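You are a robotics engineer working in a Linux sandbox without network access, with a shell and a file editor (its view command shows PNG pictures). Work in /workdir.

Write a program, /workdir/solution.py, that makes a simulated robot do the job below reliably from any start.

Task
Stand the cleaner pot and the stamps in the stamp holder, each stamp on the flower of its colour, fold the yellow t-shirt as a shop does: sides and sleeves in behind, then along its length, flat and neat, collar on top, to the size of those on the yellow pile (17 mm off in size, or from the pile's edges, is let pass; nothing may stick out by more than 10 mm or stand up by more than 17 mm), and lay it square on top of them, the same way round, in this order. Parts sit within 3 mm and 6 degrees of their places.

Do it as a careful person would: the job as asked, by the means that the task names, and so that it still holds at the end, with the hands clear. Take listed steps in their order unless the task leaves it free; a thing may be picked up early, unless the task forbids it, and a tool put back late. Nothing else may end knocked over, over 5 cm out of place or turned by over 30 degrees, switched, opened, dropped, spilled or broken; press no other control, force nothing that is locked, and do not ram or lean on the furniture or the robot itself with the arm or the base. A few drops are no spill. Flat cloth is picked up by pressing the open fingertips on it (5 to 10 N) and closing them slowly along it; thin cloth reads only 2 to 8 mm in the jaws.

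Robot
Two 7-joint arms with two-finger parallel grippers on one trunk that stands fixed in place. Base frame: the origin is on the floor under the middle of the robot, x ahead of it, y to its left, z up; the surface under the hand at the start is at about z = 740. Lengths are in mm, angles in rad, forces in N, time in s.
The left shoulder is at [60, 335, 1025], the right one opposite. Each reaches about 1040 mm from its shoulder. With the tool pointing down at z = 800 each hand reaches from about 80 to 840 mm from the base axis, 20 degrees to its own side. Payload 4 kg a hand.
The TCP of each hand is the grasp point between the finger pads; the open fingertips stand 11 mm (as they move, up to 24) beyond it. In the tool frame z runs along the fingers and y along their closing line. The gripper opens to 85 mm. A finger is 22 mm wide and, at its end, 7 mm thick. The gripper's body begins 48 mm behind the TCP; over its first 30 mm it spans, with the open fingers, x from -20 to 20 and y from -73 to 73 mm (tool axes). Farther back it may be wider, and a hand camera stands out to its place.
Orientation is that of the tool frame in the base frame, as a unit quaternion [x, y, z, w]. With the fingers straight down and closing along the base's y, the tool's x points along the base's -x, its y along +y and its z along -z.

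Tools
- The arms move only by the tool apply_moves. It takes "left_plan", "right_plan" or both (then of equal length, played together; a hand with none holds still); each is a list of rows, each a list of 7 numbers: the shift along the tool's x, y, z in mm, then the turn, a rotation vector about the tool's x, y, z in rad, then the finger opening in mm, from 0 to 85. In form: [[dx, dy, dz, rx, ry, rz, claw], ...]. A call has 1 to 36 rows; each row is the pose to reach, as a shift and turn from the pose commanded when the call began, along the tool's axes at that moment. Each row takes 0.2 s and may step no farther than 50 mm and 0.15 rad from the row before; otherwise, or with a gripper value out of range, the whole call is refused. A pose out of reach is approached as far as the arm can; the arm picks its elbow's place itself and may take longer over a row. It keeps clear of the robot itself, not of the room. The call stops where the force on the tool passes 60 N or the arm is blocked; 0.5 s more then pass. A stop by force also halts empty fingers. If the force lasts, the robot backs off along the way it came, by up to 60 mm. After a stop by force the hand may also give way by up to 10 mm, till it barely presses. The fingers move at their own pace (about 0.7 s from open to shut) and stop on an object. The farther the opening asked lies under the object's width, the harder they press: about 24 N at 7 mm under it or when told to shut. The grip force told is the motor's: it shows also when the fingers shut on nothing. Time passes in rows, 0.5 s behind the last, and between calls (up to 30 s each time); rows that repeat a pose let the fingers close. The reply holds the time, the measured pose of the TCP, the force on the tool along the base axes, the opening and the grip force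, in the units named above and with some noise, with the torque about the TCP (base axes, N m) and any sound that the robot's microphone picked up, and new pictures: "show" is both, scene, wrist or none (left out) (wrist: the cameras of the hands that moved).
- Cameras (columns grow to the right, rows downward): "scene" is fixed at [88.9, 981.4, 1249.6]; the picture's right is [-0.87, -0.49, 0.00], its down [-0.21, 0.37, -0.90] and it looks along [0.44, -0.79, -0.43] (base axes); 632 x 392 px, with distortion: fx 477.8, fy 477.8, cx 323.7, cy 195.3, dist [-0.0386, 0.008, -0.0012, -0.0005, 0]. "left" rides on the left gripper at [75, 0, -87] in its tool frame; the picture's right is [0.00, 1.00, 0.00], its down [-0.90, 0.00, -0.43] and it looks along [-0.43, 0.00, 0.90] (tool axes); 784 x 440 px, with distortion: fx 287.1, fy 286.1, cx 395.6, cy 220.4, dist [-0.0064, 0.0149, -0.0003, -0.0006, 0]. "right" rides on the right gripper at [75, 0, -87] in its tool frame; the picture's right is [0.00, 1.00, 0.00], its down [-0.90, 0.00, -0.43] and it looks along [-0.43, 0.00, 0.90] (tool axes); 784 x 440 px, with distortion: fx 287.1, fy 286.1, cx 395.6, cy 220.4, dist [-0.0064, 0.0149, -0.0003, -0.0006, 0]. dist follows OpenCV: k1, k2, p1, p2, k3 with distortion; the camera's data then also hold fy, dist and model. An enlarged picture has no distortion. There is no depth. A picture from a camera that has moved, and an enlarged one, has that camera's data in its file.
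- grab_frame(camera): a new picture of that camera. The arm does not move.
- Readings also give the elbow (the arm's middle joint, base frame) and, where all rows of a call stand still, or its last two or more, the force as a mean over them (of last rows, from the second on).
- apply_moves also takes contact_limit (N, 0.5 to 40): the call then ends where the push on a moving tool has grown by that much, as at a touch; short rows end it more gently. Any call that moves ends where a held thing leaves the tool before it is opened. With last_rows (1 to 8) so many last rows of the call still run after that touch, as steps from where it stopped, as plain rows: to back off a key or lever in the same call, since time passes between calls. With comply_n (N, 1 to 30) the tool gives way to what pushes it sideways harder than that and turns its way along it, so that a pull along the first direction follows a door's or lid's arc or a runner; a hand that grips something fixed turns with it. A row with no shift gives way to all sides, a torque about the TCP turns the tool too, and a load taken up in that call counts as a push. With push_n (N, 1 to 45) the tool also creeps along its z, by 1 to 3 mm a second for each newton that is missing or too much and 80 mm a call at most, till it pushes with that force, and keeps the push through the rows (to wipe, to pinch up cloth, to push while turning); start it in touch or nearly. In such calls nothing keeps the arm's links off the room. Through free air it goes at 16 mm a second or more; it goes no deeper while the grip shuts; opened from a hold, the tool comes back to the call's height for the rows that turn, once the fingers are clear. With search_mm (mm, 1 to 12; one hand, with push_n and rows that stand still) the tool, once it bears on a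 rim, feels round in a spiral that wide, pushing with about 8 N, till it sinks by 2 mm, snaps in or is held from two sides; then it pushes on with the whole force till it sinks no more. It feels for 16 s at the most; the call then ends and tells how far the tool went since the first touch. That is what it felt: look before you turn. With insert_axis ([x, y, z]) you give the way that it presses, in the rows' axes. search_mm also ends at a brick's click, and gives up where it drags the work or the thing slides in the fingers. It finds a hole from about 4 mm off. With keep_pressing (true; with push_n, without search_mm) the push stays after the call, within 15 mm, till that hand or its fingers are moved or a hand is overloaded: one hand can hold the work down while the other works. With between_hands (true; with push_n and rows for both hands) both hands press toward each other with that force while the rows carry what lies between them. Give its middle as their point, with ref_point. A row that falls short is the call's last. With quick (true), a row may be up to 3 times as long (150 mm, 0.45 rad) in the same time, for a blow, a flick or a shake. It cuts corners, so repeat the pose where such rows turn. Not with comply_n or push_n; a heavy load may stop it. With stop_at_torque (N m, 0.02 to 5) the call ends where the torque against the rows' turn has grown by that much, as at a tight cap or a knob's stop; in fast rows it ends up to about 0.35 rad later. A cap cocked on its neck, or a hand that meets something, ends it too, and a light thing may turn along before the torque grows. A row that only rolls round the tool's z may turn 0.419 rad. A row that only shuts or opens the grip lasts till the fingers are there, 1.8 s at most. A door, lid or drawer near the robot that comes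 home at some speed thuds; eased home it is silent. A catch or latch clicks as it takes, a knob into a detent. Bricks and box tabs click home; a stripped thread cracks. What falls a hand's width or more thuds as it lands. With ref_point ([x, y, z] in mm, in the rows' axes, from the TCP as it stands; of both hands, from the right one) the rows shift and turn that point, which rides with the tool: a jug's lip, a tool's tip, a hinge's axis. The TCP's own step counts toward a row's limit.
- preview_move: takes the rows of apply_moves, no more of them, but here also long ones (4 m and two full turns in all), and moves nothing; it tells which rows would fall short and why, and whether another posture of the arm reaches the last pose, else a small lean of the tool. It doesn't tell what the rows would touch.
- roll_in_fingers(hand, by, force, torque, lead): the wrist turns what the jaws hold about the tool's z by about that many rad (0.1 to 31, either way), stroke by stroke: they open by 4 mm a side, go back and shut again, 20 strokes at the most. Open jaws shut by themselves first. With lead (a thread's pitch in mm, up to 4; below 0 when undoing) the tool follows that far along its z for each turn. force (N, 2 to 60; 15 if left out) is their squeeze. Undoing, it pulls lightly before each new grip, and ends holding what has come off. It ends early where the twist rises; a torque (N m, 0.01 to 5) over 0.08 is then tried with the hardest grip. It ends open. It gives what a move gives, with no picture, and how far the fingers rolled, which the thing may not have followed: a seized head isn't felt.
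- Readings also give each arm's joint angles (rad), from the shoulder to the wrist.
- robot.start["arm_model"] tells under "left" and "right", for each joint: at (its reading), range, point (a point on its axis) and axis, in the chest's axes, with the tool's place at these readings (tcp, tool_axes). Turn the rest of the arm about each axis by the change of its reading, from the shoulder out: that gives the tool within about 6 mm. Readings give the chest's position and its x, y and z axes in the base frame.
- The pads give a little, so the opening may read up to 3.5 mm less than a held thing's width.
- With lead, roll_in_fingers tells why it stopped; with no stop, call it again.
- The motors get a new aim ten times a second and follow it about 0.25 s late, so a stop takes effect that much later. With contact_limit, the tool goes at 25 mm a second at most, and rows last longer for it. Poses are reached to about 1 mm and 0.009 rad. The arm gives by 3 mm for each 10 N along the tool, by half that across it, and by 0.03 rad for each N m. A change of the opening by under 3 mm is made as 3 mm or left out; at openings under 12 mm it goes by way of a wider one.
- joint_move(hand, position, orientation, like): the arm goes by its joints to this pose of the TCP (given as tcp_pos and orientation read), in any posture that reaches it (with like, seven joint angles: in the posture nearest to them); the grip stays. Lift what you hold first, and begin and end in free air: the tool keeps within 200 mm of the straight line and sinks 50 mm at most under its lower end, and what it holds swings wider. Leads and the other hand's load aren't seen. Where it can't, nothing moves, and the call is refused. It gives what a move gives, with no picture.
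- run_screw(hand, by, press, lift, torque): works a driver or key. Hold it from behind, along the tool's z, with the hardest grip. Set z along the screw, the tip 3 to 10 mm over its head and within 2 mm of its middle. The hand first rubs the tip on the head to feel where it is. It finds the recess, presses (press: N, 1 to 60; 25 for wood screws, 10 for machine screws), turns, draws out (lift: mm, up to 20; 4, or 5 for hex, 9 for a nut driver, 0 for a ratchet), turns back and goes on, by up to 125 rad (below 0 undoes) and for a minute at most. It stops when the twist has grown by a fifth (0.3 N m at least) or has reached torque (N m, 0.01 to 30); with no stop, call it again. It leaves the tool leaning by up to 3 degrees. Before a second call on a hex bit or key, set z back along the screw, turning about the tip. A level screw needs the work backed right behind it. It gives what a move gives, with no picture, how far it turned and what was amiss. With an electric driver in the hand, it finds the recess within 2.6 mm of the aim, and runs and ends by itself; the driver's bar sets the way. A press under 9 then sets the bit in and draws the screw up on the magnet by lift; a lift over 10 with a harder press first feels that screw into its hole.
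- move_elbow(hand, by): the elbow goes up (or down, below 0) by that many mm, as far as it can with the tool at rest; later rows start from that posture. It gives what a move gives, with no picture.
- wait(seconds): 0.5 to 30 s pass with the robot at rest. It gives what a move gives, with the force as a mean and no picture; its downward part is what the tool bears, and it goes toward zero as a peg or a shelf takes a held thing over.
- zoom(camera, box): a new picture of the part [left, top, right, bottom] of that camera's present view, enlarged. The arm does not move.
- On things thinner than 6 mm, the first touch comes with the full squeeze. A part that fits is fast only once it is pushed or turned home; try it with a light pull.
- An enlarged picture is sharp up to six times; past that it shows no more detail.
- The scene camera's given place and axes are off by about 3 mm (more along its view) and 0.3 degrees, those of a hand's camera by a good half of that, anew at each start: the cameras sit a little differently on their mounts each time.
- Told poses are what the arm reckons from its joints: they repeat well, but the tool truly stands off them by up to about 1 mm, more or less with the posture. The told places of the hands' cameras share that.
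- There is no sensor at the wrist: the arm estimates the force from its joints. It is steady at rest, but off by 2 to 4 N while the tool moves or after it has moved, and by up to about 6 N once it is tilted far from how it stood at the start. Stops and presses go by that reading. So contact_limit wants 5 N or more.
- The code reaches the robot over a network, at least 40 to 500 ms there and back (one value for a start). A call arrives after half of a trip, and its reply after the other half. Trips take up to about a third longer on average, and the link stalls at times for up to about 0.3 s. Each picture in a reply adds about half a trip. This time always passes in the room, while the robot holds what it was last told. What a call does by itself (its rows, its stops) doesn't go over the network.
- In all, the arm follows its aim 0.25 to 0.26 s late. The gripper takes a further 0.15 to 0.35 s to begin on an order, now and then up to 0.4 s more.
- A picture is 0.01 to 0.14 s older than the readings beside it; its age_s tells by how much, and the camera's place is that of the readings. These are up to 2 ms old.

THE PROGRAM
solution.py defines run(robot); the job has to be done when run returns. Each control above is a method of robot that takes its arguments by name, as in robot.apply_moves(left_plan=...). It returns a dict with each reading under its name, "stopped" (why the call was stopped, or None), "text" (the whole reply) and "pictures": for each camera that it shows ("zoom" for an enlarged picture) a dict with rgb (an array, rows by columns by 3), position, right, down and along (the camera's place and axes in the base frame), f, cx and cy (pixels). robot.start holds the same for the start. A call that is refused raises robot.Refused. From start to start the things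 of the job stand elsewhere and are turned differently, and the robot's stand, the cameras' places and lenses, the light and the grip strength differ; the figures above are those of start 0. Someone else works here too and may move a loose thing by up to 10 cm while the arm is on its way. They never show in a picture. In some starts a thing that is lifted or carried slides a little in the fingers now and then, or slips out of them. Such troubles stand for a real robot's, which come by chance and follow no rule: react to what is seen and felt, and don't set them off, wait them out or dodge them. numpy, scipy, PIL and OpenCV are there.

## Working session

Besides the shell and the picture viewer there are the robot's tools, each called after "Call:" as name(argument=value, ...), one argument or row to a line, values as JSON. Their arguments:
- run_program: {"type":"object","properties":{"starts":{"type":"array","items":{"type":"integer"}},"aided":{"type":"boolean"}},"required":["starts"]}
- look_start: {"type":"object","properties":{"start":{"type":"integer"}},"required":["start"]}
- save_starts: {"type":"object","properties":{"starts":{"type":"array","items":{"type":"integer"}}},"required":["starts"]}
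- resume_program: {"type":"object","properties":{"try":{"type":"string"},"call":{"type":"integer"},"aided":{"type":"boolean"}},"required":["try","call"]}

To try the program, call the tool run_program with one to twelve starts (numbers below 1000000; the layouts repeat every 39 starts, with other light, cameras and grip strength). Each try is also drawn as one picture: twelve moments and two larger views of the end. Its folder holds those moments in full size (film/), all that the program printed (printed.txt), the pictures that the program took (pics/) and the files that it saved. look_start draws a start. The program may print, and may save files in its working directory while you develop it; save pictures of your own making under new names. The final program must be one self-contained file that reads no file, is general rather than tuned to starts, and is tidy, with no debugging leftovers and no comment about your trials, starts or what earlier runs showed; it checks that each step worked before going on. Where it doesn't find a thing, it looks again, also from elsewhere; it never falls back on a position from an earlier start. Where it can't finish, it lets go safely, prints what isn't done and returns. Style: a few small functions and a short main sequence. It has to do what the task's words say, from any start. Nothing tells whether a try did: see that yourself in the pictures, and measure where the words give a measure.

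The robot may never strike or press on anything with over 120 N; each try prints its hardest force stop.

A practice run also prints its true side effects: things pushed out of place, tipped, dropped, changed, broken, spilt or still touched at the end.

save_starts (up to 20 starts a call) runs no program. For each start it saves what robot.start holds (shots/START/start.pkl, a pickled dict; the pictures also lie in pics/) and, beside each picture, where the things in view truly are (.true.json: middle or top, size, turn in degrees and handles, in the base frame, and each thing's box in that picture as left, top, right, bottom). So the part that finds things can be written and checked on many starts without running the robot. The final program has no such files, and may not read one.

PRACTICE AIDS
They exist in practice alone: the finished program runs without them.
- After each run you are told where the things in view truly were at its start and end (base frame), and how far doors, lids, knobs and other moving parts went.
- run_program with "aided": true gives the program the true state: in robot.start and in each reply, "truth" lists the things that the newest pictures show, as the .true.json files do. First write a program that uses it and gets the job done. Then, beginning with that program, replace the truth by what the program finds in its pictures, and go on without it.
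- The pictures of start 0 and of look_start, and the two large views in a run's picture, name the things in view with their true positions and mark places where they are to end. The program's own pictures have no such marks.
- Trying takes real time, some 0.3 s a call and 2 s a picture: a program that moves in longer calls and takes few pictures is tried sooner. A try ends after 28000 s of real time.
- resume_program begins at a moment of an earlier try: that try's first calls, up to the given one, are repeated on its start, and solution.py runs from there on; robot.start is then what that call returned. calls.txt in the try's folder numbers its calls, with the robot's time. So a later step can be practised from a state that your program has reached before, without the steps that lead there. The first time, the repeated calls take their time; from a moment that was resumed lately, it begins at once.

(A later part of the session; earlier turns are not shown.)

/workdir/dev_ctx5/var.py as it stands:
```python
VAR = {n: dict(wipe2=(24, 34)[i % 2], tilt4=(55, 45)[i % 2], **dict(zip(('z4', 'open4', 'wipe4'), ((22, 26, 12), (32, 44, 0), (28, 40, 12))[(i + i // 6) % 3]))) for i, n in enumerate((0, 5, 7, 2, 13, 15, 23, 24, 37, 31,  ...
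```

```bash
cd /workdir && cat dev/lib.py && cat dev/wrap.py && cat dev/var.py
```

```text
from collections import Counter
from contextlib import suppress

import cv2
import numpy as np
from scipy.optimize import least_squares, linear_sum_assignment
from scipy.spatial.transform import Rotation

HANDS = ("left", "right")
Z = np.array([0.0, 0.0, 1.0])
DOWN = Rotation.from_quat([0, 1, 0, 0])
FINGER, WRIST = 24.0, 309.0
UPPER_ARM, FOREARM = 420.8, 314.3
EYE, SIGHT = np.array([75.0, 0.0, -111.0]), np.array([-0.2, 0.0, 0.98])
TILTS = sorted(np.arange(-60, 66, 1.0), key=lambda t: abs(t - 0.1))
TABLE, CLEAR = 740.0, 850.0


class Undone(Exception):
    pass


def heading(angle):
    return np.array([np.cos(np.radians(angle)), np.sin(np.radians(angle)), 0.0])


def bearing(v):
    return np.degrees(np.arctan2(v[1], v[0]))


def wrap(angle, period=360):
    return (angle + period / 2) % period - period / 2


def ease(t):
    t = np.clip(t, 0, 1)
    return t * t * (3 - 2 * t)


def steps(n):
    return np.arange(1, n + 1) / n


def pose(tip, yaw, claw, tilt=(0, 0)):
    """Fingertip place, tilt (the way the fingers point off the vertical, degrees), yaw (0: camera at -x) and opening."""
    return np.r_[tip, tilt[0], tilt[1], yaw, claw].astype(float)


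def raised(p, by=0.0, claw=None):
    return np.r_[p[:3] + by * Z, p[3:6], p[6] if claw is None else claw]


def moved(p, by):
    return np.r_[p[:3] + by, p[3:]]


def backed(p, by, claw=None):
    return np.r_[p[:3] - by * axis_of(p), p[3:6], p[6] if claw is None else claw]


def turn_of(p):
    return Rotation.from_rotvec(np.radians([p[4], -p[3], 0])) * Rotation.from_euler("z", p[5], degrees=True) * DOWN


def axis_of(p):
    angle = np.radians(np.hypot(p[3], p[4]))
    return np.r_[np.radians(p[3:5]) * np.sinc(angle / np.pi), -np.cos(angle)]


def tcp_of(p):
    return p[:3] - FINGER * axis_of(p)


class Arm:
    def __init__(self, start, hand):
        m = start["arm_model"][hand]
        self.hand, self.side = hand, 1 if hand == "left" else -1
        self.at, self.limit = np.array(m["at"]), np.array(m["range"])
        self.point, self.axis = np.array(m["point"]) + start["chest position"], np.array(m["axis"])
        self.tcp, self.axes = np.array(m["tcp"]) + start["chest position"], np.array(m["tool_axes"]).T
        self.shoulder = self.point[1]
        self.parked = pose((420, 560 * self.side, 1000), 180, 85)

    def forward(self, q):
        turns = Rotation.from_rotvec(self.axis * (q - self.at)[:, None]).as_matrix()
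        r, t, joints = np.eye(3), np.zeros(3), []
        for turn, p in zip(turns, self.point):
            joints.append(r @ p + t)
            t = t + r @ (p - turn @ p)
            r = r @ turn
        return r @ self.tcp + t, r @ self.axes, np.array(joints)

    def wrist(self, p):
        return p[:3] - (WRIST + FINGER) * axis_of(p)

    def middle_yaw(self, p):
        return bearing(self.wrist(p) - self.shoulder) + 180

    def posture(self, p, swivel=15.0):
        """Joint angles for a pose, with the elbow up and a little outward."""
        want = turn_of(p).as_matrix()
        along = self.wrist(p) - self.shoulder
        out = heading(bearing(along) + 90 * self.side)
        up = np.cross(along / np.linalg.norm(along), out) * self.side
        normal = out * np.cos(np.radians(swivel)) - up * np.sin(np.radians(swivel))

        def miss(q):
            tcp, axes, joints = self.forward(q)
            return np.r_[tcp - tcp_of(p), 200 * (axes - want).ravel(), 0.03 * (joints[3] - joints[1]) @ normal]
        low, high = self.limit[:, 0] + 0.06, self.limit[:, 1] - 0.06
        low[3] = 0.25
        roll = -self.side * np.radians(wrap(p[5] - self.middle_yaw(p)))
        seed = np.clip([-np.radians(bearing(along)) * self.side, 0.7, 0, 1.2, 0, 1.2, roll], low + 0.01, high - 0.01)
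        return least_squares(miss, seed, bounds=(low, high), max_nfev=40).x

    def strain(self, p):
        """How far a pose lies outside the arm's comfortable range; not above 0 within it."""
        along, axis = self.wrist(p) - self.shoulder, axis_of(p)
        d, out = np.linalg.norm(along), heading(bearing(along))
        slope = np.arccos(np.clip((d * d + FOREARM ** 2 - UPPER_ARM ** 2) / (2 * d * FOREARM), -1, 1)) - np.arcsin(along[2] / d)
        bend = np.arccos(np.clip((out * np.cos(slope) - Z * np.sin(slope)) @ axis, -1, 1))
        pitch = np.arctan2(-axis[2], axis @ out) - slope
        return max(d - 715, 275 - d, 300 * (bend - 1.9), 300 * (0.2 - pitch), 2 * (abs(p[5] - self.middle_yaw(p)) - 160))

    def easiest(self, poses):
        """The first pose that the arm reaches well, else the one that strains it least."""
        tried = []
        for p in poses:
            tried.append((self.strain(p), p))
            if tried[-1][0] <= 0:
                break
        return min(tried, key=lambda t: t[0])[1]

    def eased(self, p, way=None):
        """The pose with the least extra tilt (along way, else along the arm) that the arm reaches well."""
        way = heading(bearing(p[:3] - self.shoulder)) if way is None else way
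        return self.easiest(p + np.r_[0, 0, 0, tilt * way[:2], 0, 0] for tilt in TILTS)

    def viewpoint(self, centre, distance, yaw=180):
        """A pose that has a point in the upper half of the picture, clear of the fingers, seen as steeply as the arm allows."""
        way = heading(bearing(centre - self.shoulder))
        turns = (pose((0, 0, 0), yaw, 85, tilt * way - 11 * heading(yaw)) for tilt in TILTS)
        return self.easiest(np.r_[centre - turn_of(p).apply(EYE + distance * SIGHT), p[3:]] for p in turns)


class Rig:
    def __init__(self, robot):
        self.robot, self.read = robot, dict(robot.start)
        self.arms = {h: Arm(robot.start, h) for h in HANDS}
        self.mounts = {h: self.mount(h, robot.start["pictures"][h]) for h in HANDS}
        self.gains, self.nearer = {}, dict.fromkeys(HANDS, 0.0)
        self.claw = {h: float(np.clip(self.read[h + "_width"], 0, 85)) for h in HANDS}

    def take(self, reply):
        self.read.update(reply)
        return reply

    def width(self, hand):
        return self.read[hand + "_width"]

    def in_tool(self, hand, way):
        return Rotation.from_quat(self.read[hand + "_orientation"]).inv().apply(way)

    def mount(self, hand, cam):
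        axes = {k: self.in_tool(hand, cam[k]) for k in ("right", "down", "along")}
        return dict(cam, position=self.in_tool(hand, np.subtract(cam["position"], self.read[hand + "_tcp_pos"])), **axes)

    def at(self, hand):
        turn = Rotation.from_quat(self.read[hand + "_orientation"])
        z, arm = turn.apply(Z), self.arms[hand]
        tilt = heading(bearing(z)) * np.degrees(np.arccos(np.clip(-z[2], -1, 1)))
        x = (Rotation.from_rotvec(np.radians([-tilt[1], tilt[0], 0])) * turn).apply([-1, 0, 0])
        p = pose(self.read[hand + "_tcp_pos"] + FINGER * z, bearing(x), self.claw[hand], tilt)
        near = arm.middle_yaw(p) - arm.side * np.degrees(self.read[hand + "_joint angles"][6])
        p[5] = near + wrap(p[5] - near)
        return p

    def rows(self, hand, poses):
        back = Rotation.from_quat(self.read[hand + "_orientation"]).inv()
        return [np.r_[back.apply(tcp_of(p) - self.read[hand + "_tcp_pos"]), (back * turn_of(p)).as_rotvec(), p[6]].tolist() for p in poses]

    def play(self, **call):
        try:
            reply = self.take(self.robot.apply_moves(**call))
        except self.robot.Refused:
            self.take(self.robot.wait(seconds=0.5))
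            return False
        return not reply["stopped"] and "out of reach" not in reply["text"]

    def go(self, ways, step=46.0, **options):
        """Takes the hands through their lists of poses, together. False if they were stopped or fell short."""
        ways = {h: np.atleast_2d(w) for h, w in ways.items()}
        tracks = {h: [self.at(h)] for h in ways}
        for i in range(max(map(len, ways.values()))):
            legs = {h: (tracks[h][-1], w[min(i, len(w) - 1)]) for h, w in ways.items()}
            n = max(max(np.linalg.norm(tcp_of(b) - tcp_of(a)) / step, np.linalg.norm((b - a)[3:6]) / 7.5) for a, b in legs.values())
            for h, (a, b) in legs.items():
                tracks[h] += [np.r_[(a + (b - a) * t)[:6], b[6]] for t in steps(max(1, int(np.ceil(n))))]
        for i in range(1, len(next(iter(tracks.values()))), 36):
            self.claw.update({h: t[i:i + 36][-1][6] for h, t in tracks.items()})
            if not self.play(**{h + "_plan": self.rows(h, t[i:i + 36]) for h, t in tracks.items()}, **options):
                return False
        return True

    def jump(self, hand, p):
        try:
            self.take(self.robot.joint_move(hand=hand, position=tcp_of(p).tolist(), orientation=turn_of(p).as_quat().tolist(),
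                                            like=self.arms[hand].posture(p).tolist()))
        except self.robot.Refused:
            pass
        return self.go({hand: p})

    def over(self, hand, p):
        return self.arms[hand].eased(raised(p, max(CLEAR - p[2], 0)))

    def travel(self, **goals):
        """Takes hands to their poses above the things on the table; a hand without a goal gets out of the way first."""
        in_way = any(h not in goals and np.abs(self.at(h) - a.parked)[:6].max() > 20 for h, a in self.arms.items())
        for group in ({h: raised(a.parked, claw=self.claw[h]) for h, a in self.arms.items() if in_way}, goals):
            ways = {h: [raised(self.over(h, self.at(h)), claw=p[6]), self.over(h, p), p] for h, p in group.items()}
            if ways and not self.go(ways):
                self.go({h: self.arms[h].eased(raised(self.at(h), 50)) for h in group})
                if not all(self.jump(h, self.over(h, p)) and self.go({h: p}) for h, p in group.items()):
                    raise Undone("an arm cannot get to its place")

    def look(self, hand, centre=None, radius=None):
        """A picture from a hand's camera; with a centre and a radius, of that part alone."""
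        if centre is None:
            cam = self.robot.grab_frame(camera=hand)["pictures"][hand]
            self.gains.setdefault(hand, white_balance(cam["rgb"]))
        else:
            mount, point = self.mounts[hand], self.in_tool(hand, centre - self.read[hand + "_tcp_pos"])
            size = np.array(mount["rgb"].shape[1::-1])
            middle, half = np.clip(project(mount, point), 20, size - 20), radius * mount["f"] / np.linalg.norm(point - mount["position"])
            corners = np.clip([middle - half, middle + half], 0, size)
            cam = self.robot.zoom(camera=hand, box=corners.astype(int).ravel().tolist())["pictures"]["zoom"]
        return dict(cam, position=cam["position"] + self.nearer[hand] * np.array(cam["along"]), gain=exposed(cam["rgb"], self.gains[hand]), claw=self.claw[hand])

    def view(self, hand, centre, distance, yaw=180):
        self.travel(**{hand: self.arms[hand].viewpoint(np.asarray(centre, float), distance, yaw)})
        return self.look(hand)

    def search(self, hands, spot, what, first=(630, 335, 580)):
        """Looks over the table from one place after another until spot finds something in a picture."""
        for x, y, distance in (first, (760, 335, 540), (440, 335, 520), (600, 40, 600), (440, 40, 520), (460, 560, 420), (620, 260, 400)):
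            for hand in hands:
                found = spot(self.view(hand, (x, y * self.arms[hand].side, TABLE), distance))
                if found is not None:
                    return found
        raise Undone(f"the {what} is nowhere to be seen")


def project(cam, pts):
    d = np.asarray(pts, float) - cam["position"]
    z = np.maximum(d @ cam["along"], 1e-3)
    x, y = d @ cam["right"] / z, d @ cam["down"] / z
    k1, k2, p1, p2, k3 = cam.get("dist", np.zeros(5))
    r2 = np.minimum(x * x + y * y, 4.0)
    s = 1 + r2 * (k1 + r2 * (k2 + r2 * k3))
    return np.stack([cam["cx"] + cam["f"] * (x * s + 2 * p1 * x * y + p2 * (r2 + 2 * x * x)),
                     cam["cy"] + cam.get("fy", cam["f"]) * (y * s + p1 * (r2 + 2 * y * y) + 2 * p2 * x * y)], -1)


# ---- dev wrapper
import time, pickle, inspect, functools
np.set_printoptions(precision=1, suppress=True, linewidth=220)
T0 = time.time(); _p = print; _log = open('log.txt', 'w'); REC = []; G = {}
def print(*a, **k):
    if str(a[0]).startswith('Not done'): _p(*a)
    _p(*a, file=_log); _log.flush()
KEY = {(400, 541): 0, (552, 621): 1, (398, 452): 2, (386, 388): 3, (401, 403): 4, (333, 562): 5, (352, 396): 6, (336, 517): 7, (444, 577): 8, (433, 594): 9, (376, 505): 10, (349, 375): 11, (464, 371): 12, (514, 565): 13, (415, 442): 14, (444, 487): 15, (379, 442): 16, (468, 467): 17, (503, 541): 18, (480, 456): 19, (457, 510): 20, (379, 431): 21, (307, 425): 22, (536, 365): 23, (520, 453): 24, (426, 487): 25, (304, 340): 26, (409, 368): 27, (493, 490): 28, (313, 452): 29, (482, 420): 30, (515, 540): 31, (413, 539): 32, (472, 506): 33, (330, 434): 34, (410, 354): 35, (416, 332): 36, (567, 612): 37, (372, 547): 38}
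def layout(robot):
    t = next((t for t in robot.start.get('truth') or [] if t['name'].startswith('red')), None)
    return KEY[min(KEY, key=lambda k: np.linalg.norm(np.array(k) - t['centre'][:2]))] if t else -1
def short(x):
    if isinstance(x, Place): return f'P({x.origin[0]:.1f},{x.origin[1]:.1f},{x.origin[2]:.0f},{x.angle:.1f})'
    if isinstance(x, Thing): return x.name
    if isinstance(x, Cloth):
        if x.span(1)[1] < 180: x = x.squared()
        r, f = x.span(0)
        return f'Cloth {short(x.place)} area {len(x.uv)} u {r:.0f}..{f:.0f} v ' + ' '.join('%.0f:%.0f..%.0f' % (u, *x.span(1, u)) for u in np.linspace(r + 15, f - 45, 5)) + ' ends ' + ' '.join('%d:%.0f..%.0f' % (v, *x.span(0, v, 4)) for v in (-74, 0, 74))
    if isinstance(x, (tuple, list)): return '(' + ' '.join(map(short, x)) + ')'
    if isinstance(x, dict): return '{cam}' if 'rgb' in x else '{' + ' '.join(f'{k}:{short(v)}' for k, v in x.items()) + '}'
    if isinstance(x, (float, np.floating)): return f'{x:.2f}'
    return '' if isinstance(x, (Rig, Holder)) else str(x)
def stage(): return '/'.join(f.function for f in inspect.stack(0)[::-1] if f.function in STAGES)
def traced(name, owner=None, args=False, after=None):
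    f = getattr(owner, name) if owner else globals()[name]
    @functools.wraps(f)
    def g(*a, **k):
        r = f(*a, **k); rig = G['rig']
        print(f"[{rig.read['time']:.0f}s {time.time()-T0:.0f}r #{G['n']}] {name}", short(a) if args else '', '->', short(r), after(rig, *a) if after else '')
        return r
    setattr(owner, name, g) if owner else globals().__setitem__(name, g)
STAGES = ('find_pile', 'find_shirt', 'measure', 'stack', 'search', 'held_place', 'pick', 'insert', 'find', 'fold_shirt', 'bring_nearer', 'lacks', 'rescue', 'advance', 'set_down', 'transfer', 'lies_square', 'pat', 'carry', 'lay', 'fold_length', 'fold_side', 'lay_on_pile')
class Spy:
    def __init__(s, robot): s.r = robot; s.start = robot.start; s.Refused = robot.Refused
    def __getattr__(s, name):
        def call(**k):
            G['n'] += 1
            try: r = getattr(s.r, name)(**k)
            except s.Refused as e: print('  !! refused', f"#{G['n']}", name, stage(), str(e)[:200]); raise
            if r.get('truth'): G['truth'] = r['truth']
            odd = [l[:230] for l in r['text'].split('\n') if 'out of reach' in l]
            if (r.get('stopped') and 'contact_limit' not in k) or odd: print('  !!', f"#{G['n']}", name, stage(), r.get('stopped'), odd, r['left_elbow'], r['right_elbow'], r['left_tcp_pos'], r['right_tcp_pos'])
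            return r
        return call
_look = Rig.look
def look(self, hand, centre=None, radius=None):
    cam = _look(self, hand, centre, radius)
    REC.append(dict(tag=stage(), n=G['n'], hand=hand, cam=cam, truth=G.pop('truth', None), at=self.at(hand), width=self.width(hand))); G['last'] = REC[-1]
    pickle.dump(REC[-1], open('rec.pkl', 'ab'))
    return cam
Rig.look = look
_init = Rig.__init__
def init(self, robot): _init(self, robot); G['rig'] = self
Rig.__init__ = init
def true_of(word, full=False):
    t = next((t for t in G['last']['truth'] or [] if t['name'].startswith(word)), None)
    return t and (t if full else [t[k] for k in (('top_z',) if 'corners' in t else ('centre', 'yaw', 'tilt'))])
def snap(rig, c, r=300, word=''):
    cam = rig.robot.start['pictures']['scene']; m = project(cam, c); k = r * cam["f"] / np.linalg.norm(np.asarray(c) - cam["position"]); h, w = cam["rgb"].shape[:2]
    z = rig.robot.zoom(camera="scene", box=[int(max(0, m[0] - k)), int(max(0, m[1] - k * .62)), int(min(w, m[0] + k)), int(min(h, m[1] + k * .62))])
    T = G.pop('truth', None); pickle.dump(dict(tag='snap', n=G['n'], cam=z['pictures']['zoom'], truth=T), open('rec.pkl', 'ab'))
    if word and not any(t['name'].startswith(word) for t in T or []): rig.robot.grab_frame(camera='left'); T = G.pop('truth', None)
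    return next((t for t in T or [] if t['name'].startswith(word)), None)
hands_of = lambda rig, *a: ' '.join(f'{h[0]}{rig.at(h)[:6]} w{rig.width(h)}' for h in HANDS)
traced('fit', Thing, after=lambda rig, t, *a: (t.name, true_of('cleaner' if t.is_pot else t.name)))
traced('refit', Holder, after=lambda rig, h, *a: (short(h.place), round(rig.nearer['left'], 1), true_of('stamp holder')))
traced('search', Rig); traced('lower', after=lambda rig, r, h, p, a: ((rig.at(h) - p)[:6], rig.width(h)))
_lift = lift
def lift(rig, hand, thing):
    if not stage().endswith('transfer'): return _lift(rig, hand, thing)
    a = rig.at(hand); rig.look(hand); rig.go({hand: [raised(a, claw=0)] * 2}); w = rig.width(hand); rig.look(hand); rig.claw[hand] = a[6]
    r = _lift(rig, hand, thing); rig.look(hand); print('lift', a[:6], w, rig.width(hand), r is not None, true_of('cleaner' if thing.is_pot else thing.name)); return r
traced('lacks', Holder); traced('spot_fallen', Thing, after=lambda rig, t, *a: (t.name, true_of('cleaner' if t.is_pot else t.name)))
traced('transfer', after=lambda rig, r, h, t, a, b: (h, a, b))
for n in ('insert', 'rescue', 'bring_nearer', 'find_shirt', 'lies_flat', 'is_strip', 'lay_again', 'held_place'): traced(n)
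traced('find_pile', after=lambda *a: true_of('folded')); traced('measure', after=lambda *a: true_of('yellow'))
_pinch = pinch
def pinch(rig, grips, *a, **k): G['grips'] = grips; return _pinch(rig, grips, *a, **k)
traced('holds', after=lambda rig, *a: ' '.join(f'{h[0]} aim{p[3:]} got{(rig.at(h) - p)[:3]} w{rig.width(h)} elb{np.array(rig.read[h + "_elbow"]).astype(int)}' for h, p in G['grips'].items()))
traced('follow', after=hands_of); 
def stereo(rig, hand, centre, tag, radius=160, yaw=180):
    arm = rig.arms[hand]; p = arm.viewpoint(centre, 330, yaw); cams = []
    for d in ((0, 0, 0), (-20, 60, 0), (-20, -60, 0), (-70, 0, 0)):
        rig.travel(**{hand: arm.eased(moved(p, d))}); cams.append(_look(rig, hand, centre, radius))
    T = G.pop('truth', None); pickle.dump(dict(tag=tag, n=G['n'], cams=cams, centre=centre, truth=T), open('stereo.pkl', 'ab'))
    t = next((t for t in T or [] if t['name'].startswith('yellow')), None); print('stereo', tag, t and t['top_z'])
def cloth_at(rig, tag, centre, r):
    pile = G['pile']; t = snap(rig, centre, r, 'yellow')
    if t: print(tag, pile.local(t['corners']).ravel(), 'hem', pile.local(t['own_corners'][:2]).ravel(), 'neck', pile.local(t['neck']), t['top_z'])
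_stack = stack
def stack(rig, cloth, hem, pile): G['pile'] = pile; return _stack(rig, cloth, hem, pile)
_carry = Hold.carry
def carry(s, *a): r = _carry(s, *a); cloth_at(s.rig, 'hang', G['pile'](-100, 0, 90), 220); return r
Hold.carry = carry
_pat = pat
def pat(rig, pile):
    rig.travel(); cloth_at(rig, 'first', pile(), 170); _pat(rig, pile); rig.travel(); cloth_at(rig, 'patted', pile(), 170)
    if P.get('stereo'): stereo(rig, 'right', pile(0, 0, 30), 'patted')
traced('lies_square')
_travel = Rig.travel; RNG = np.random.default_rng(int(time.time() * 1e3) % 2**31); DROPPED = set()
def travel(rig, **goals):
    f = next((f for f in inspect.stack(0) if f.function in ('insert', 'bring_nearer')), None)
    for h, p in goals.items():
        if f and P.get('drops') and rig.claw[h] == 0 and rig.width(h) > 15 and (name := f.frame.f_locals['thing'].name) not in DROPPED:
            DROPPED.add(name)
            if RNG.random() < P['drops'] or name == 'pot':
                a = rig.over(h, rig.at(h)); m = a + (rig.over(h, p) - a) * RNG.uniform(0.3, 1); m[3:5] += RNG.uniform(10, 45) * heading(RNG.uniform(0, 360))[:2]; m = rig.arms[h].eased(m)
                rig.go({h: [a, m]}); rig.go({h: [raised(m, claw=70)] * 3}); print('DROP', name, m)
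    _travel(rig, **goals)
Rig.travel = travel
_fold_shirt = fold_shirt
def fold_shirt(rig, holder, pile):
    if P.get('drops'): raise Undone('drops only')
    return _fold_shirt(rig, holder, pile)
_run = run
def run(robot):
    G['n'] = 0; pickle.dump(dict(robot.start), open('start.pkl', 'wb')); n = layout(robot); P.update(VAR.get(n, {})); print('layout', n, P)
    try: _run(Spy(robot))
    except Exception: import traceback; print(traceback.format_exc()); _p('CRASH', traceback.format_exc()[-200:]); return
_P = ((45, 72, 25, (52, -50)), (0, 72, 15, (75, 35, -5, -55)), (45, 62, 30, (52, -50)))
VAR = {n: dict(stereo=1, pat=_P[i % 3], v3=(-70, -75)[i % 2]) for i, n in enumerate((19, 20, 21, 22, 25, 26, 28, 29, 30, 1, 5, 37))}
```

```bash
cd /workdir && cat dev/vis.py
```

```text
TABLE_COLOUR = np.array([95, 120, 145]) / 255
HUES = dict(red=1, orange=24, green=133, blue=220, purple=268, pink=329)
VIVID = dict(red=(0.4, 0.25), orange=(0.62, 0.38), green=(0.25, 0.15), blue=(0.5, 0.3), purple=(0.25, 0.15), pink=(0.15, 0.1))


class Place:
    """A point and a heading: u runs along the heading, v to its left."""

    def __init__(self, origin, angle=0.0):
        self.origin, self.angle = np.array(origin, float), float(angle)

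    def __call__(self, u=0.0, v=0.0, z=0.0):
        return self.origin + np.multiply.outer(u, heading(self.angle)) + np.multiply.outer(v, heading(self.angle + 90)) + np.multiply.outer(z, Z)

    def local(self, points):
        return (np.asarray(points) - self.origin) @ np.stack([heading(self.angle), heading(self.angle + 90)], 1)

    def moved(self, u=0.0, v=0.0, z=0.0, turn=0.0):
        return Place(self(u, v, z), self.angle + turn)


def box(length, width):
    return np.array([(1, 1), (1, -1), (-1, -1), (-1, 1)]) * (length / 2, width / 2)


def disc(radius):
    return radius * np.array([heading(a)[:2] for a in range(0, 360, 15)])


def solid(*slices):
    return np.vstack([np.c_[shape, np.full(len(shape), z)] for z, shape in slices])


def white_balance(rgb):
    """Gains that give the table, the bluest large thing in view, its usual colour."""
    pixels = rgb[:len(rgb) * 4 // 7].reshape(-1, 3) + 4.0
    pixels = pixels[pixels.sum(1) > 130]
    blueness = pixels[:, 2] / pixels[:, 0]
    return TABLE_COLOUR / np.median(pixels[blueness > np.percentile(blueness, 70)], 0)


def exposed(rgb, gain):
    """The gains scaled so that the table has its usual brightness in this picture."""
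    colours = Colours((rgb[::4, ::4] * gain).astype(np.float32))
    return gain * TABLE_COLOUR[2] / np.median(colours.val[colours.bare]) if colours.bare.mean() > 0.03 else gain


def sample(cam, pixels):
    return cv2.remap(cam["rgb"].astype(np.float32), pixels.astype(np.float32), None, cv2.INTER_LINEAR) * cam["gain"].astype(np.float32)


class Colours:
    def __init__(self, rgb):
        self.hue, self.sat, self.val = np.moveaxis(cv2.cvtColor(rgb, cv2.COLOR_RGB2HSV), -1, 0)
        self.bare = self.near(211, 24) & (self.sat > 0.2) & (self.sat < 0.5) & (self.val > 0.2)
        self.yellow = self.near(50, 13) & (self.sat > 0.33)
        self.brown = self.near(18, 22) & (self.sat > 0.2) & (self.val < 0.55)
        self.wood = self.near(27, 12) & (self.sat > 0.3)
        self.grey = (self.sat < 0.19) & (self.val > 0) & (self.val < 0.5)

    def near(self, hue, within):
        return np.abs(wrap(self.hue - hue)) < within

    def coloured(self, name):
        vivid = (self.sat > VIVID[name][0]) | (self.sat * self.val > VIVID[name][1])
        return self.near(HUES[name] + (8 if name == "blue" else 0), 12 if name in ("red", "orange", "blue") else 22) & vivid & (self.val > 0.2)

    def knob(self, name):
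        """As coloured, with the glare that takes the colour out of a pink knob."""
        return self.coloured(name) | (name == "pink") & self.near(290, 60) & (self.val > 0.7)


class Plan(Colours):
    """A picture laid flat on the level plane through a place; rows run along its u, columns along its v."""

    def __init__(self, cam, place, half, grain):
        self.place, self.grain = place, grain
        self.u, self.v = np.meshgrid(*(np.arange(-h, h + grain / 2, grain) for h in half), indexing="ij")
        points = place(self.u, self.v)
        pixels = project(cam, points)
        rays = (points - cam["position"]) @ np.stack([cam["right"], cam["down"], cam["along"]], 1)
        between_fingers = (np.abs(rays[..., 0]) < (cam["claw"] / 270 - 0.01) * rays[..., 2]) & (rays[..., 1] < 0.5 * rays[..., 2])
        self.seen = np.all((pixels >= 0) & (pixels <= np.array(cam["rgb"].shape[1::-1]) - 1), -1) & ((rays[..., 1] < 0.13 * rays[..., 2]) | between_fingers)
        self.rgb = sample(cam, pixels) * self.seen[..., None]
        super().__init__(self.rgb)

    def cloth(self):
        printed = np.any([self.coloured(c) for c in HUES], 0) | self.near(HUES["blue"] + 8, 10)
        return self.yellow & (self.val > 0.2) | printed & (self.share(self.yellow, disc(30)) > 0.2)

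    def table(self):
        """The table top with all that stands on it."""
        _, parts, sizes, _ = cv2.connectedComponentsWithStats(cv2.morphologyEx(self.bare.astype(np.uint8), cv2.MORPH_OPEN, np.ones((5, 5))))
        sizes = np.r_[0, sizes[1:, cv2.CC_STAT_AREA]]
        points, top = cv2.findNonZero((sizes > 0.15 * sizes.max()).astype(np.uint8)[parts]), np.zeros(parts.shape, np.uint8)
        return top > 0 if points is None else cv2.fillConvexPoly(top, cv2.convexHull(points), 1) > 0

    def share(self, mask, outline, angle=0.0, rim=0.0):
        """For each point, the share of an outline laid there (with rim: of a band around it) that the mask fills."""
        n = int((np.hypot(*outline.T).max() + rim) / self.grain) + 2
        corners = Place((0, 0, 0), angle)(*outline.T)[:, 1::-1] / self.grain + n
        kernel = cv2.fillPoly(np.zeros((2 * n + 1,) * 2, np.uint8), [np.round(corners * 16).astype(np.int32)], 1, shift=4)
        if rim:
            away = cv2.distanceTransform(1 - kernel, cv2.DIST_L2, 5) * self.grain
            kernel = (away > rim / 2) & (away <= rim)
        return cv2.filter2D(mask.astype(np.float32), -1, kernel.astype(np.float32) / kernel.sum(), borderType=cv2.BORDER_CONSTANT)

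    def peak(self, score, angle=0.0):
        i = np.unravel_index(np.argmax(score), score.shape)
        return float(score[i]), self.place.moved(self.u[i], self.v[i], turn=angle)

    def match(self, mask, outline, angles, rim):
        """The place where the mask fills the outline best and least of what lies around it, and a score up to 1."""
        peaks = [self.peak(self.share(mask, outline, a) - self.share(mask, outline, a, rim), a) for a in angles]
        return max(peaks, key=lambda peak: peak[0])


def fit_outline(cam, corners, place, reach, any_height=False):
    """Shifts and turns a convex solid until its outline meets the edges against the table. Gives the share that does."""
    for span in reach * np.array([1, 1, 0.5, 0.5, 0.25, 0.25]):
        ring = corners[cv2.convexHull(project(cam, place(*corners.T)).astype(np.float32), returnPoints=False).ravel()]
        along = np.r_[0, np.cumsum(np.linalg.norm(np.roll(ring, -1, 0) - ring, axis=1))]
        points, ahead = (np.stack([np.interp(along[-1] * steps(160) + d, along[:-1], c, period=along[-1]) for c in ring.T]) for d in (0, 0.1))
        pixels = project(cam, place(*points))
        normal = (project(cam, place(*ahead)) - pixels)[:, ::-1] * (1, -1)
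        normal /= np.linalg.norm(normal, axis=1, keepdims=True)
        scale = cam["f"] / ((place.origin - cam["position"]) @ cam["along"])
        offsets = np.arange(-span * scale - 4, span * scale + 4, 0.5)
        line = cv2.blur(sample(cam, pixels[:, None] + offsets[:, None] * normal[:, None]), (3, 1))
        colours, warm = Colours(line), np.log((line[..., 0] + 0.03) / (line[..., 2] + 0.03))
        if corners is POT:
            edge = np.linalg.norm(line[:, 8:-2] - line[:, 2:-8], axis=2) * (colours.bare | colours.yellow)[:, 10:]
        else:
            edge = (warm[:, 2:-8] - warm[:, 8:-2]) * (warm[:, :-10] > 0.15) * np.where(colours.bare, 0.3, 0.15 * (warm < 0))[:, 10:]
        crest = np.maximum(edge - 0.7 * edge.max(1, keepdims=True), 0) * (np.abs(np.arange(edge.shape[1]) - edge.argmax(1)[:, None]) < 8)
        miss, found = crest @ offsets[5:-5] / (crest.sum(1) + 1e-9) / scale, edge.max(1) > 0.04
        slopes = np.stack([((project(cam, place.moved(*step)(*points)) - pixels) * normal).sum(1) / scale for step in np.diag([1, 1, any_height, 1])], 1)
        fit = least_squares(lambda x: np.r_[(slopes @ x - miss)[found], 0.05 * x], np.zeros(4), loss="cauchy", f_scale=span / 5)
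        place = place.moved(*fit.x)
    return float(np.mean(found & (np.abs(slopes @ fit.x - miss) < 0.8))), place


HOLDER = solid((0, box(190, 184)), (22, box(190, 184)))
BLOCK = solid((0.5, box(31, 39)), (2, box(32, 40)), (15, box(32, 40)), (16, box(30, 38)))
POT = solid((0.5, disc(19.5)), (46, disc(20.5)), (57.5, disc(20.5)))
POT_POCKET, POCKETS, POCKET_FLOOR = (62, 0), [(u, v) for u in (0, -66) for v in (58, 0, -58)], 13


def on_table(place):
    return Place(np.r_[place.origin[:2], TABLE], place.angle)


def whole_table(cam, height, grain):
    return Plan(cam, Place((650, cam["position"][1], TABLE + height)), (500, 600), grain)


def spot_edge(cam):
    """How far ahead the table begins."""
    plan = whole_table(cam, 0, 4)
    return min(plan.place(plan.u, plan.v)[plan.table()][:, 0], default=None)


def spot_holder(cam):
    plan = whole_table(cam, 20, 4)
    score, place = plan.match(plan.brown & plan.table(), box(190, 184), range(-45, 45, 5), 30)
    return on_table(place) if score > 0.5 else None


def read_labels(cam, place):
    """How plainly the least plain flower shows, the flowers' colours pocket by pocket, and the place."""
    plans = [Plan(cam, place.moved(u, v, POCKET_FLOOR), (12, 12), 0.5) for u, v in POCKETS]
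    shares = np.array([[plan.coloured(c).mean() for c in HUES] for plan in plans])
    pockets, colours = linear_sum_assignment(-shares)
    return shares[pockets, colours].min(), [list(HUES)[c] for c in colours], place


def spot_shared_patch(cam, shoulders, holder):
    """A free patch that both arms reach: bare table if there is any, else a plain part of the spread t-shirt."""
    plan = whole_table(cam, 0, 4)
    points = plan.place(plan.u, plan.v)
    bare = (plan.share(plan.bare, disc(48)) > 0.99) & (plan.share(plan.bare | plan.cloth(), disc(72)) > 0.97) & np.any(holder.local(points) < (0, -340), -1)
    on_shirt = (plan.share(plan.yellow, disc(45)) > 0.98) & (plan.share(plan.cloth(), disc(115)) > 0.98)
    farthest = np.max([np.linalg.norm((points - s)[..., :2], axis=-1) for s in shoulders], 0)
    score, place = plan.peak((bare + 0.001 * on_shirt) * (865 - farthest))
    return place if score > 0 else None


def spot_room(cam, shoulder):
    plan = whole_table(cam, 0, 4)
    away = np.linalg.norm((plan.place(plan.u, plan.v) - shoulder)[..., :2], axis=-1)
    score, place = plan.peak((plan.share(plan.bare, disc(55)) > 0.99) * (plan.share(plan.bare, disc(130)) - np.abs(away - 540) / 1500) * (away < 690))
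    return place if score > 0 else None


def clear_of_prints(plan, holder, name):
    """Where no picture can be taken for the thing: the leaflet behind the holder shows them all, the t-shirt the stamps' colours."""
    u, v = np.moveaxis(holder.local(plan.place(plan.u, plan.v)), -1, 0)
    return (u < 100) | (v < -300) if name == "pot" else (u < 120) & (v > -310)


def match_lying(plan, name, where):
    """Where the pot or a stamp lies on its side, heading for its top, and a score up to 1."""
    if name == "pot":
        white = (plan.sat < 0.19) & (plan.val > 0.5)
        parts = (plan.grey, box(8, 30) + (8, 0), 0), (white, box(40, 32) - (21, 0), 0), (~white, box(58, 42) - (15, 0), 24)
    else:
        parts = (plan.knob(name), disc(10), 0), (plan.wood & (plan.val > 0.4), box(14, 28) - (30, 0), 0)
    peaks = (plan.peak(np.prod([plan.share(mask, shape, a, rim) for mask, shape, rim in parts], 0) * where, a) for a in range(-180, 180, 10))
    return max(peaks, key=lambda peak: peak[0])


def match_standing(plan, name, where=1):
    """Where the lid of the pot or the knob of a stamp shows from above, and a score up to 1."""
    top, shape = (plan.grey, disc(19)) if name == "pot" else (plan.knob(name), disc(11))
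    foot = 1 if name == "pot" else plan.share(plan.wood & plan.near(32, 8), disc(22)) > 0.1
    return plan.peak((plan.share(top, shape) - 0.5 * plan.share(top, shape, rim=12)) * foot * where)


def spot_stamp(cam, colour, holder):
    plan = whole_table(cam, 42, 2)
    knob, there = plan.coloured(colour), holder.local(plan.place(plan.u, plan.v))
    alone = (plan.share(plan.bare, disc(30), rim=30) > 0.25) & (plan.share(plan.wood, disc(26)) > 0.1)
    score, place = plan.peak((plan.share(knob, disc(12)) - 0.5 * plan.share(knob, disc(12), rim=18)) * alone * (np.abs(there).max(-1) > 105) * (there[..., 0] < 120))
    return on_table(place) if score > 0.3 else None


def spot_pot(cam, holder):
    plan = whole_table(cam, 55, 2)
    alone = (plan.share(plan.bare | plan.yellow, disc(25), rim=36) > 0.47) & clear_of_prints(plan, holder, "pot") & (plan.share(plan.table(), disc(20)) > 0.5)
    score, place = plan.peak((plan.share(plan.grey, disc(20)) - plan.share(plan.grey, disc(20), rim=20)) * alone)
    return on_table(place) if score > 0.65 else None


def knob_colour(cam, place):
    plan = Plan(cam, place.moved(z=44), (13, 13), 0.5)
    inside = np.hypot(plan.u, plan.v) < 12
    shares = {c: plan.coloured(c)[inside].mean() for c in HUES}
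    return max(shares, key=shares.get) if max(shares.values()) > 0.05 else None


def fit_stamp(cam, near):
    return max((fit_outline(cam, BLOCK, near.moved(turn=a), 10) for a in range(0, 180, 30)), key=lambda fit: fit[0])


SHIRT = np.array([(0, 166), (260, 166), (248, 205), (342, 260), (408, 140), (450, 53), (435, 0)])
SHIRT = np.vstack([SHIRT, SHIRT[-2::-1] * (1, -1)]) - (232, 0)
PILE, PILE_TOP = (229, 189), 35
PRINT = dict(red=(42, 0), pink=(0, 0), orange=(13, 40), blue=(13, -40))


def fit_shirt(cam, near=None):
    plan = Plan(cam, near.moved(z=4), (300, 320), 1.5) if near else whole_table(cam, 4, 5)
    score, place = plan.match(plan.cloth(), SHIRT, np.arange(-5, 5.1, 0.5) if near else range(-180, 180, 6), 24)
    return on_table(place) if score > (0.85 if near else 0.55) else None


def fit_print(plan, angles):
    """The place of the flower print, at its middle flower and heading for the collar, and a score up to 1."""
    flowers = {c: plan.near(HUES[c], 16) & (plan.sat > 0.12) & (plan.share(plan.yellow, disc(45)) > 0.2) for c in PRINT}
    return max((plan.peak(sum(plan.share(flowers[c], disc(19) + at, a) for c, at in PRINT.items()) / len(PRINT), a) for a in angles), key=lambda peak: peak[0])


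def spot_pile(cam):
    plan = whole_table(cam, PILE_TOP, 4)
    score, place = plan.match(plan.cloth(), box(*PILE), range(-90, 90, 6), 30)
    return place if score > 0.55 else None


def fit_pile(cam, near):
    _, rough = fit_print(Plan(cam, near, (170, 170), 2), range(0, 360, 6))
    score, flower = fit_print(Plan(cam, rough, (80, 80), 0.8), np.arange(-6, 6.1, 0.5))
    return Place(flower(71), wrap(flower.angle)) if score > 0.55 else None


def cloth_points(plan, apart=None):
    """The points of the largest piece of cloth in a plan, leaving out the pile at the place apart."""
    mask = plan.cloth()
    if apart:
        mask &= np.any(np.abs(apart.local(plan.place(plan.u, plan.v))) > np.array(PILE) / 2 + 3, -1)
    rims = cv2.findContours(cv2.morphologyEx(mask.astype(np.uint8), cv2.MORPH_OPEN, np.ones((3, 3))), cv2.RETR_EXTERNAL, cv2.CHAIN_APPROX_NONE)[0]
    filled = cv2.drawContours(np.zeros(mask.shape, np.uint8), sorted(rims, key=cv2.contourArea)[-1:], -1, 1, -1) > 0
    if filled.sum() < 5000:
        raise Undone("the t-shirt is not where it was laid")
    return plan.place(plan.u[filled], plan.v[filled])


class Cloth:
    """Points of cloth, one to the square millimetre, measured in the axes of a place."""

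    def __init__(self, points, place):
        self.points, self.place, self.uv = points, place, place.local(points)

    def corner(self, u, v):
        return self.uv[np.argsort(self.uv @ (u, v))[-5:]].mean(0)

    def span(self, axis, at=None, band=8):
        """The least and greatest coordinate along an axis, overall or about where the other one is at."""
        off = np.zeros(len(self.uv)) if at is None else np.abs(self.uv[:, 1 - axis] - at)
        return np.percentile(self.uv[off <= off.min() + band, axis], (0.2, 99.8))

    def squared(self):
        """The same, measured along its middle line from the middle of its rear edge."""
        rear, front = self.span(0)
        stations = np.linspace(rear + 25, front - 50, 8)
        slope, offset = np.polyfit(stations, [self.span(1, u).mean() for u in stations], 1)
        middle = self.place.moved(0, offset, turn=np.degrees(np.arctan(slope)))
        return Cloth(self.points, middle.moved(Cloth(self.points, middle).span(0, 0, 70)[0]))
```

```bash
cd /workdir && cat dev/task1.py; cat dev/reg.py
```

```text
LIFT = 78


class Thing:
    """The pot or a stamp: its height, where it is gripped, how wide it is there, and where it was last seen."""

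    def __init__(self, name):
        self.name, self.is_pot, self.place = name, name == "pot", None
        self.solid, self.top, self.waist, self.width = (POT, 58, 44, 40.5) if self.is_pot else (BLOCK, 48, 35, 23.7)
        self.label, self.ahead = ("cleaner pot", 70) if self.is_pot else (name + " stamp", -130)

    def grip(self, place, lean, height=None, depth=12):
        p = pose(place(z=self.waist if height is None else height), place.angle + 180, self.width + (30 if self.is_pot else 22), lean * heading(place.angle))
        return backed(p, -depth)

    def turns(self, arm, place):
        """The ways round in which the thing may stand at a place, the handiest first."""
        ahead = bearing(place.origin - arm.shoulder)
        angles = ahead + np.array([0, 30, -30, 60, -60]) if self.is_pot else [wrap(place.angle, 180)]
        return [Place(place.origin, a) for a in angles]

    def plan(self, arm, sources, targets):
        """The least lean of the hand with which it reaches both a source and a target: strain, lean, source, target."""
        def best(places, lean):
            return min(((max(0, *(arm.strain(raised(self.grip(p, lean), z)) for z in (0, LIFT))), p) for p in places), key=lambda b: b[0])
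        plans = [(best(sources, lean), best(targets, lean), lean) for lean in TILTS[:90:3] if lean > -25]
        return min(((max(a[0], b[0]), lean, a[1], b[1]) for a, b, lean in plans), key=lambda plan: plan[0])

    def spot(self, cam, holder):
        """Roughly where the thing is, standing on the table or fallen."""
        standing = spot_pot(cam, holder) if self.is_pot else spot_stamp(cam, self.name, holder)
        return standing or (self.spot_fallen(cam, holder) or [None])[0]

    def spot_fallen(self, cam, holder, near=None):
        """The place of its waist and whether it lies, if it lies on its side or stands on the holder or the t-shirt; else None."""
        found = []
        for base, lying in ((0, True), (22, True), (3, False), (18, False)):
            height = base + (self.width / 2 if lying else self.top - 5)
            plan = Plan(cam, on_table(near).moved(z=height, turn=-near.angle), (110, 110), 1) if near else whole_table(cam, height, 2)
            on_holder = np.abs(holder.local(plan.place(plan.u, plan.v))).max(-1) < 93
            beside = plan.share(plan.bare | plan.yellow if lying else plan.yellow, disc(30), rim=36) > 0.3
            score, place = (match_lying if lying else match_standing)(plan, self.name, on_holder if base > 10 else ~on_holder & beside & clear_of_prints(plan, holder, self.name))
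            found.append((score, place if lying else place.moved(z=self.waist - self.top + 5), lying))
        score, place, lying = max(found, key=lambda f: f[0])
        return (place, lying) if score > 0.7 else None

    def fit(self, cam, near, rough=False):
        """The exact place in a close picture, or None."""
        if self.is_pot:
            share, place = fit_outline(cam, POT, near, 13 if rough else 8)
        else:
            share, place = fit_stamp(cam, near) if rough else fit_outline(cam, BLOCK, near, 5)
        return place if share > 0.4 and (self.is_pot or knob_colour(cam, place) == self.name) else None

    def stands_at(self, cam, pocket):
        score, top = match_standing(Plan(cam, pocket.moved(z=self.top - 3), (45, 45), 0.5), self.name)
        return score > 0.68 and np.hypot(*pocket.local(top())) < 4.5

    def is_held(self, rig, hand):
        return abs(rig.width(hand) - self.width) < 3.5


class Holder:
    def __init__(self, rig):
        self.rig = rig
        cam = self.find()
        _, fitted = fit_outline(cam, HOLDER, self.place, 5, any_height=True)
        rig.nearer["left"] += (TABLE - fitted.origin[2]) / cam["along"][2]
        score, colours, self.place = max((read_labels(cam, self.place.moved(turn=a)) for a in (0, 90, 180, -90)), key=lambda r: r[0])
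        if score < 0.15:
            raise Undone("the flowers in the stamp holder cannot be made out")
        self.pockets = dict(zip(map(Thing, ["pot"] + colours), [POT_POCKET] + POCKETS))

    def look(self, reach=6):
        """A close picture of the holder, or None if it is not in its place."""
        self.rig.travel(left=self.rig.arms["left"].viewpoint(self.place(), 290))
        cam = self.rig.look("left", self.place(), 125)
        return cam if self.refit(cam, reach) else None

    def find(self, angle=0.0):
        for _ in range(3):
            rough = self.rig.search(["left"], spot_holder, "stamp holder")
            self.place = Place(rough.origin, angle + wrap(rough.angle - angle, 90))
            if cam := self.look(12):
                return cam
        raise Undone("the stamp holder cannot be made out")

    def refit(self, cam, reach=6):
        share, place = fit_outline(cam, HOLDER, self.place, reach)
        if share > 0.25:
            self.place = place
        return share > 0.25

    def pocket(self, thing):
        return self.place.moved(*self.pockets[thing], POCKET_FLOOR)

    def lacks(self):
        cam = self.look() or self.find(self.place.angle)
        return [thing for thing in self.pockets if not thing.stands_at(cam, self.pocket(thing))]


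def carried(p, source, target):
    """The pose that a hand comes to as what it holds goes from one place to another."""
    turn = Place((0, 0, 0), target.angle - source.angle)
    return pose(target(*source.local(p[:3]), p[2] - source.origin[2]), p[5] + turn.angle, p[6], turn(*p[3:5]))


def held_place(rig, hand, thing, place, p):
    """Where the thing is now, which was at a place when the hand had the pose p."""
    now = rig.at(hand)
    near = Place(now[:3] + (turn_of(now) * turn_of(p).inv()).apply(place.origin - p[:3]), place.angle + now[5] - p[5])
    share, fitted = fit_outline(rig.look(hand, near(z=15), 40), thing.solid, near, 4)
    return fitted if share > 0.15 else near


def lift(rig, hand, thing):
    """Shuts the fingers on a thing and lifts it. Gives the pose of the grip, or None, with the fingers open, if it is not held."""
    opening = rig.claw[hand]
    rig.go({hand: [raised(rig.at(hand), claw=0)] * 2})
    gripped = rig.at(hand)
    if thing.is_held(rig, hand) and rig.go({hand: raised(gripped, LIFT)}) and thing.is_held(rig, hand):
        return gripped
    rig.go({hand: [raised(rig.at(hand), claw=opening)] * 2})
    return None


def pick(rig, hand, thing, targets):
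    """Lifts a standing thing. Gives the place where it hangs and the target that suits the grip, or None if it was not there."""
    arm, above = rig.arms[hand], thing.top - thing.waist + 20
    rig.travel(**{hand: arm.eased(pose(thing.place(z=thing.top + 55), 180 + thing.turns(arm, thing.place)[0].angle * thing.is_pot, 85))})
    place = thing.fit(rig.look(hand, thing.place(z=25), 60), thing.place, rough=True)
    if place is None:
        return None
    _, lean, source, target = thing.plan(arm, thing.turns(arm, place), targets)
    rig.go({hand: [raised(thing.grip(source, lean), z) for z in (LIFT, above + 4)]})
    place = thing.fit(rig.look(hand, source(z=25), 50), source)
    if place is None:
        return None
    place = Place(place.origin, source.angle if thing.is_pot else place.angle)
    grip = thing.grip(place, lean)
    if not rig.go({hand: [raised(grip, above), grip]}, contact_limit=12) or (gripped := lift(rig, hand, thing)) is None:
        return None
    held = held_place(rig, hand, thing, place, gripped)
    return Place(held.origin, place.angle if thing.is_pot else held.angle), target


def lower(rig, hand, p, above):
    """Lowers a hand gently till what it holds touches. Gives how far above the pose that was."""
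    rig.go({hand: [raised(rig.at(hand), 5), raised(p, above), raised(p, above)]})
    rig.go({hand: raised(p, above)})
    rig.go({hand: raised(p, -3)}, step=1.5, contact_limit=6)
    return rig.at(hand)[2] - p[2]


def seat(rig, thing, p):
    """Lowers a thing into its pocket; where it rests on the rim, tries a little to each side."""
    for shift in (0, (-1.2, 0, 0), (0, -1.2, 0), (0, 1.2, 0), (1.2, 0, 0)):
        above = lower(rig, "left", moved(p, shift), 14)
        if above < 4 or above > 11:
            break
    return above < 4 and thing.is_held(rig, "left")


def release(rig, hand, thing):
    p = raised(rig.at(hand), claw=thing.width + (20 if thing.is_pot else 12))
    rig.go({hand: [p, p, raised(p, 45), rig.arms[hand].eased(raised(p, LIFT))]})


def set_down(rig, hand, thing, p):
    """Puts a thing on the table with the hand in the pose p. False if it was lost on the way."""
    rig.travel(**{hand: raised(p, LIFT, 0)})
    held = thing.is_held(rig, hand)
    if held:
        lower(rig, hand, raised(p, claw=0), 12)
    release(rig, hand, thing)
    return held


def bring_nearer(rig, thing, holder):
    """The right hand puts a thing on a patch that the left one reaches too. Gives that place, or None."""
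    shoulders = [a.shoulder for a in rig.arms.values()]
    patch = rig.search(["right"], lambda cam: spot_shared_patch(cam, shoulders, holder.place), "room for the " + thing.label, (holder.place(-170)[0], 40, 540))
    picked = pick(rig, "right", thing, thing.turns(rig.arms["right"], patch))
    return patch if picked and set_down(rig, "right", thing, carried(rig.at("right"), *picked)) else None


def insert(rig, thing, holder):
    """The left hand takes a thing to its pocket; if it does not sink in there, it is put back. False if it was not found standing."""
    picked = pick(rig, "left", thing, [holder.pocket(thing)])
    if picked is None:
        return False
    held, lifted = picked[0], rig.at("left")
    rig.travel(left=raised(carried(lifted, held, holder.pocket(thing)), LIFT - POCKET_FLOOR))
    if thing.is_held(rig, "left") and holder.refit(rig.look("left")) and seat(rig, thing, carried(lifted, held, holder.pocket(thing))):
        release(rig, "left", thing)
    else:
        set_down(rig, "left", thing, raised(lifted, -LIFT))
    return True


def transfer(rig, hand, thing, start, end):
    rig.travel(**{hand: raised(start, LIFT)})
    rig.go({hand: raised(start, 45)})
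    rig.go({hand: start}, contact_limit=10)
    return lift(rig, hand, thing) is not None and set_down(rig, hand, thing, end)


def rescue(rig, hand, thing, holder):
    """Takes a fallen thing to a roomy patch of table and, if it lies, turns it upright there. Gives that place, or None."""
    arm, waist = rig.arms[hand], thing.place
    for distance in (320, 220):
        fallen = thing.spot_fallen(rig.view(hand, waist(), distance), holder, waist)
        if fallen is None:
            return None
        waist, lying = fallen
    room = rig.search([hand], lambda cam: spot_room(cam, arm.shoulder), "room for the " + thing.label, (560, 540, 520))
    turns, depth, height = np.arange(-180, 181, 20), thing.width / 4, thing.width / 2 if lying else thing.waist
    start = arm.easiest(arm.eased(thing.grip(waist.moved(turn=wrap(waist.angle, 180) - waist.angle + a), 0, 0, depth)) for a in (0, -180, 180))
    ways = [(carried(start, waist, room.moved(z=height, turn=waist.angle + a)), thing.grip(room.moved(turn=wrap(waist.angle + a)), -30, height, depth)) for a in turns]
    end, again = min(ways, key=lambda way: max(arm.strain(raised(p, LIFT)) for p in way))
    upright = min((thing.grip(room.moved(turn=a), 60, depth=depth) for a in turns), key=lambda p: arm.strain(raised(p, LIFT)))
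    return room if transfer(rig, hand, thing, start, end) and (not lying or transfer(rig, hand, thing, again, upright)) else None


def advance(rig, thing, holder):
    """Takes a thing one step toward its pocket. Gives its new place on the table, if that is known."""
    hands = HANDS[::-1] if thing.is_pot else HANDS
    thing.place = on_table(thing.place or rig.search(hands, lambda cam: thing.spot(cam, holder.place), thing.label, (holder.place(thing.ahead)[0], 335, 540)))
    away = {hand: np.linalg.norm((thing.place.origin - arm.shoulder)[:2]) for hand, arm in rig.arms.items()}
    if away["left"] > 870:
        return bring_nearer(rig, thing, holder) or rescue(rig, "right", thing, holder.place)
    return None if insert(rig, thing, holder) else rescue(rig, min(away, key=away.get), thing, holder.place)


def fill_holder(rig, holder):
    tries = Counter()
    while lacking := holder.lacks():
        thing = lacking[0]
        tries[thing] += 1
        if tries[thing] > 10:
            raise Undone(f"the {thing.label} cannot be put in its pocket")
        thing.place = advance(rig, thing, holder)
import re,glob,sys,numpy as np
np.set_printoptions(precision=1,suppress=True,linewidth=200)
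f=lambda s:np.array(s.split(),float); rows=[]
for d in sorted(sum((glob.glob(f'/workdir/runs/{p}_*') for p in sys.argv[1:]),[])):
    L=open(d+'/log.txt').read(); m=re.search(r'holds  -> True l aim\[([^\]]*64\. *)\] got\[([^\]]*)\].*? r aim\[([^\]]*)\] got\[([^\]]*)\]',L); c=re.search(r'first \[([^\]]*)\].*neck \[([^\]]*)\]',L)
    if not m or not c: continue
    la,lg,ra,rg=map(f,m.groups()); a=np.radians(la[2]-180); fr=np.array([np.cos(a),np.sin(a)]); C=f(c[1]).reshape(4,2); k=lambda su,sv:C[np.argmax(C@(su,sv))]
    rows.append([int(d.split('start')[1]),la[:2]@fr,ra[:2]@fr,lg[:2]@fr,rg[:2]@fr,k(-1,1)[0],k(-1,-1)[0],k(1,1)[0],k(1,-1)[0],(k(-1,1)[1]+k(-1,-1)[1])/2,(k(1,1)[1]+k(1,-1)[1])/2,*f(c[2]),k(-1,1)[1]-k(-1,-1)[1],k(1,1)[1]-k(1,-1)[1]])
R=np.array(rows); print('start leanL leanR slideL slideR rearL rearR frontL frontR rearv frontv neck wr wf'); print(R.round().astype(int))
for name,y in (('rear skew',R[:,6]-R[:,5]),('front skew',R[:,8]-R[:,7]),('v front-rear',R[:,10]-R[:,9])):
    for X in (np.c_[R[:,2]-R[:,1]],np.c_[R[:,2]],np.c_[R[:,4]-R[:,3]],np.c_[R[:,2]-R[:,1],R[:,4]-R[:,3]]):
        X=np.c_[X,np.ones(len(R))]; b=np.linalg.lstsq(X,y,rcond=None)[0]; print(name,b.round(2).tolist(),(X@b-y).std().round(1),end=' | ')
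    print()
print(R.mean(0))
```

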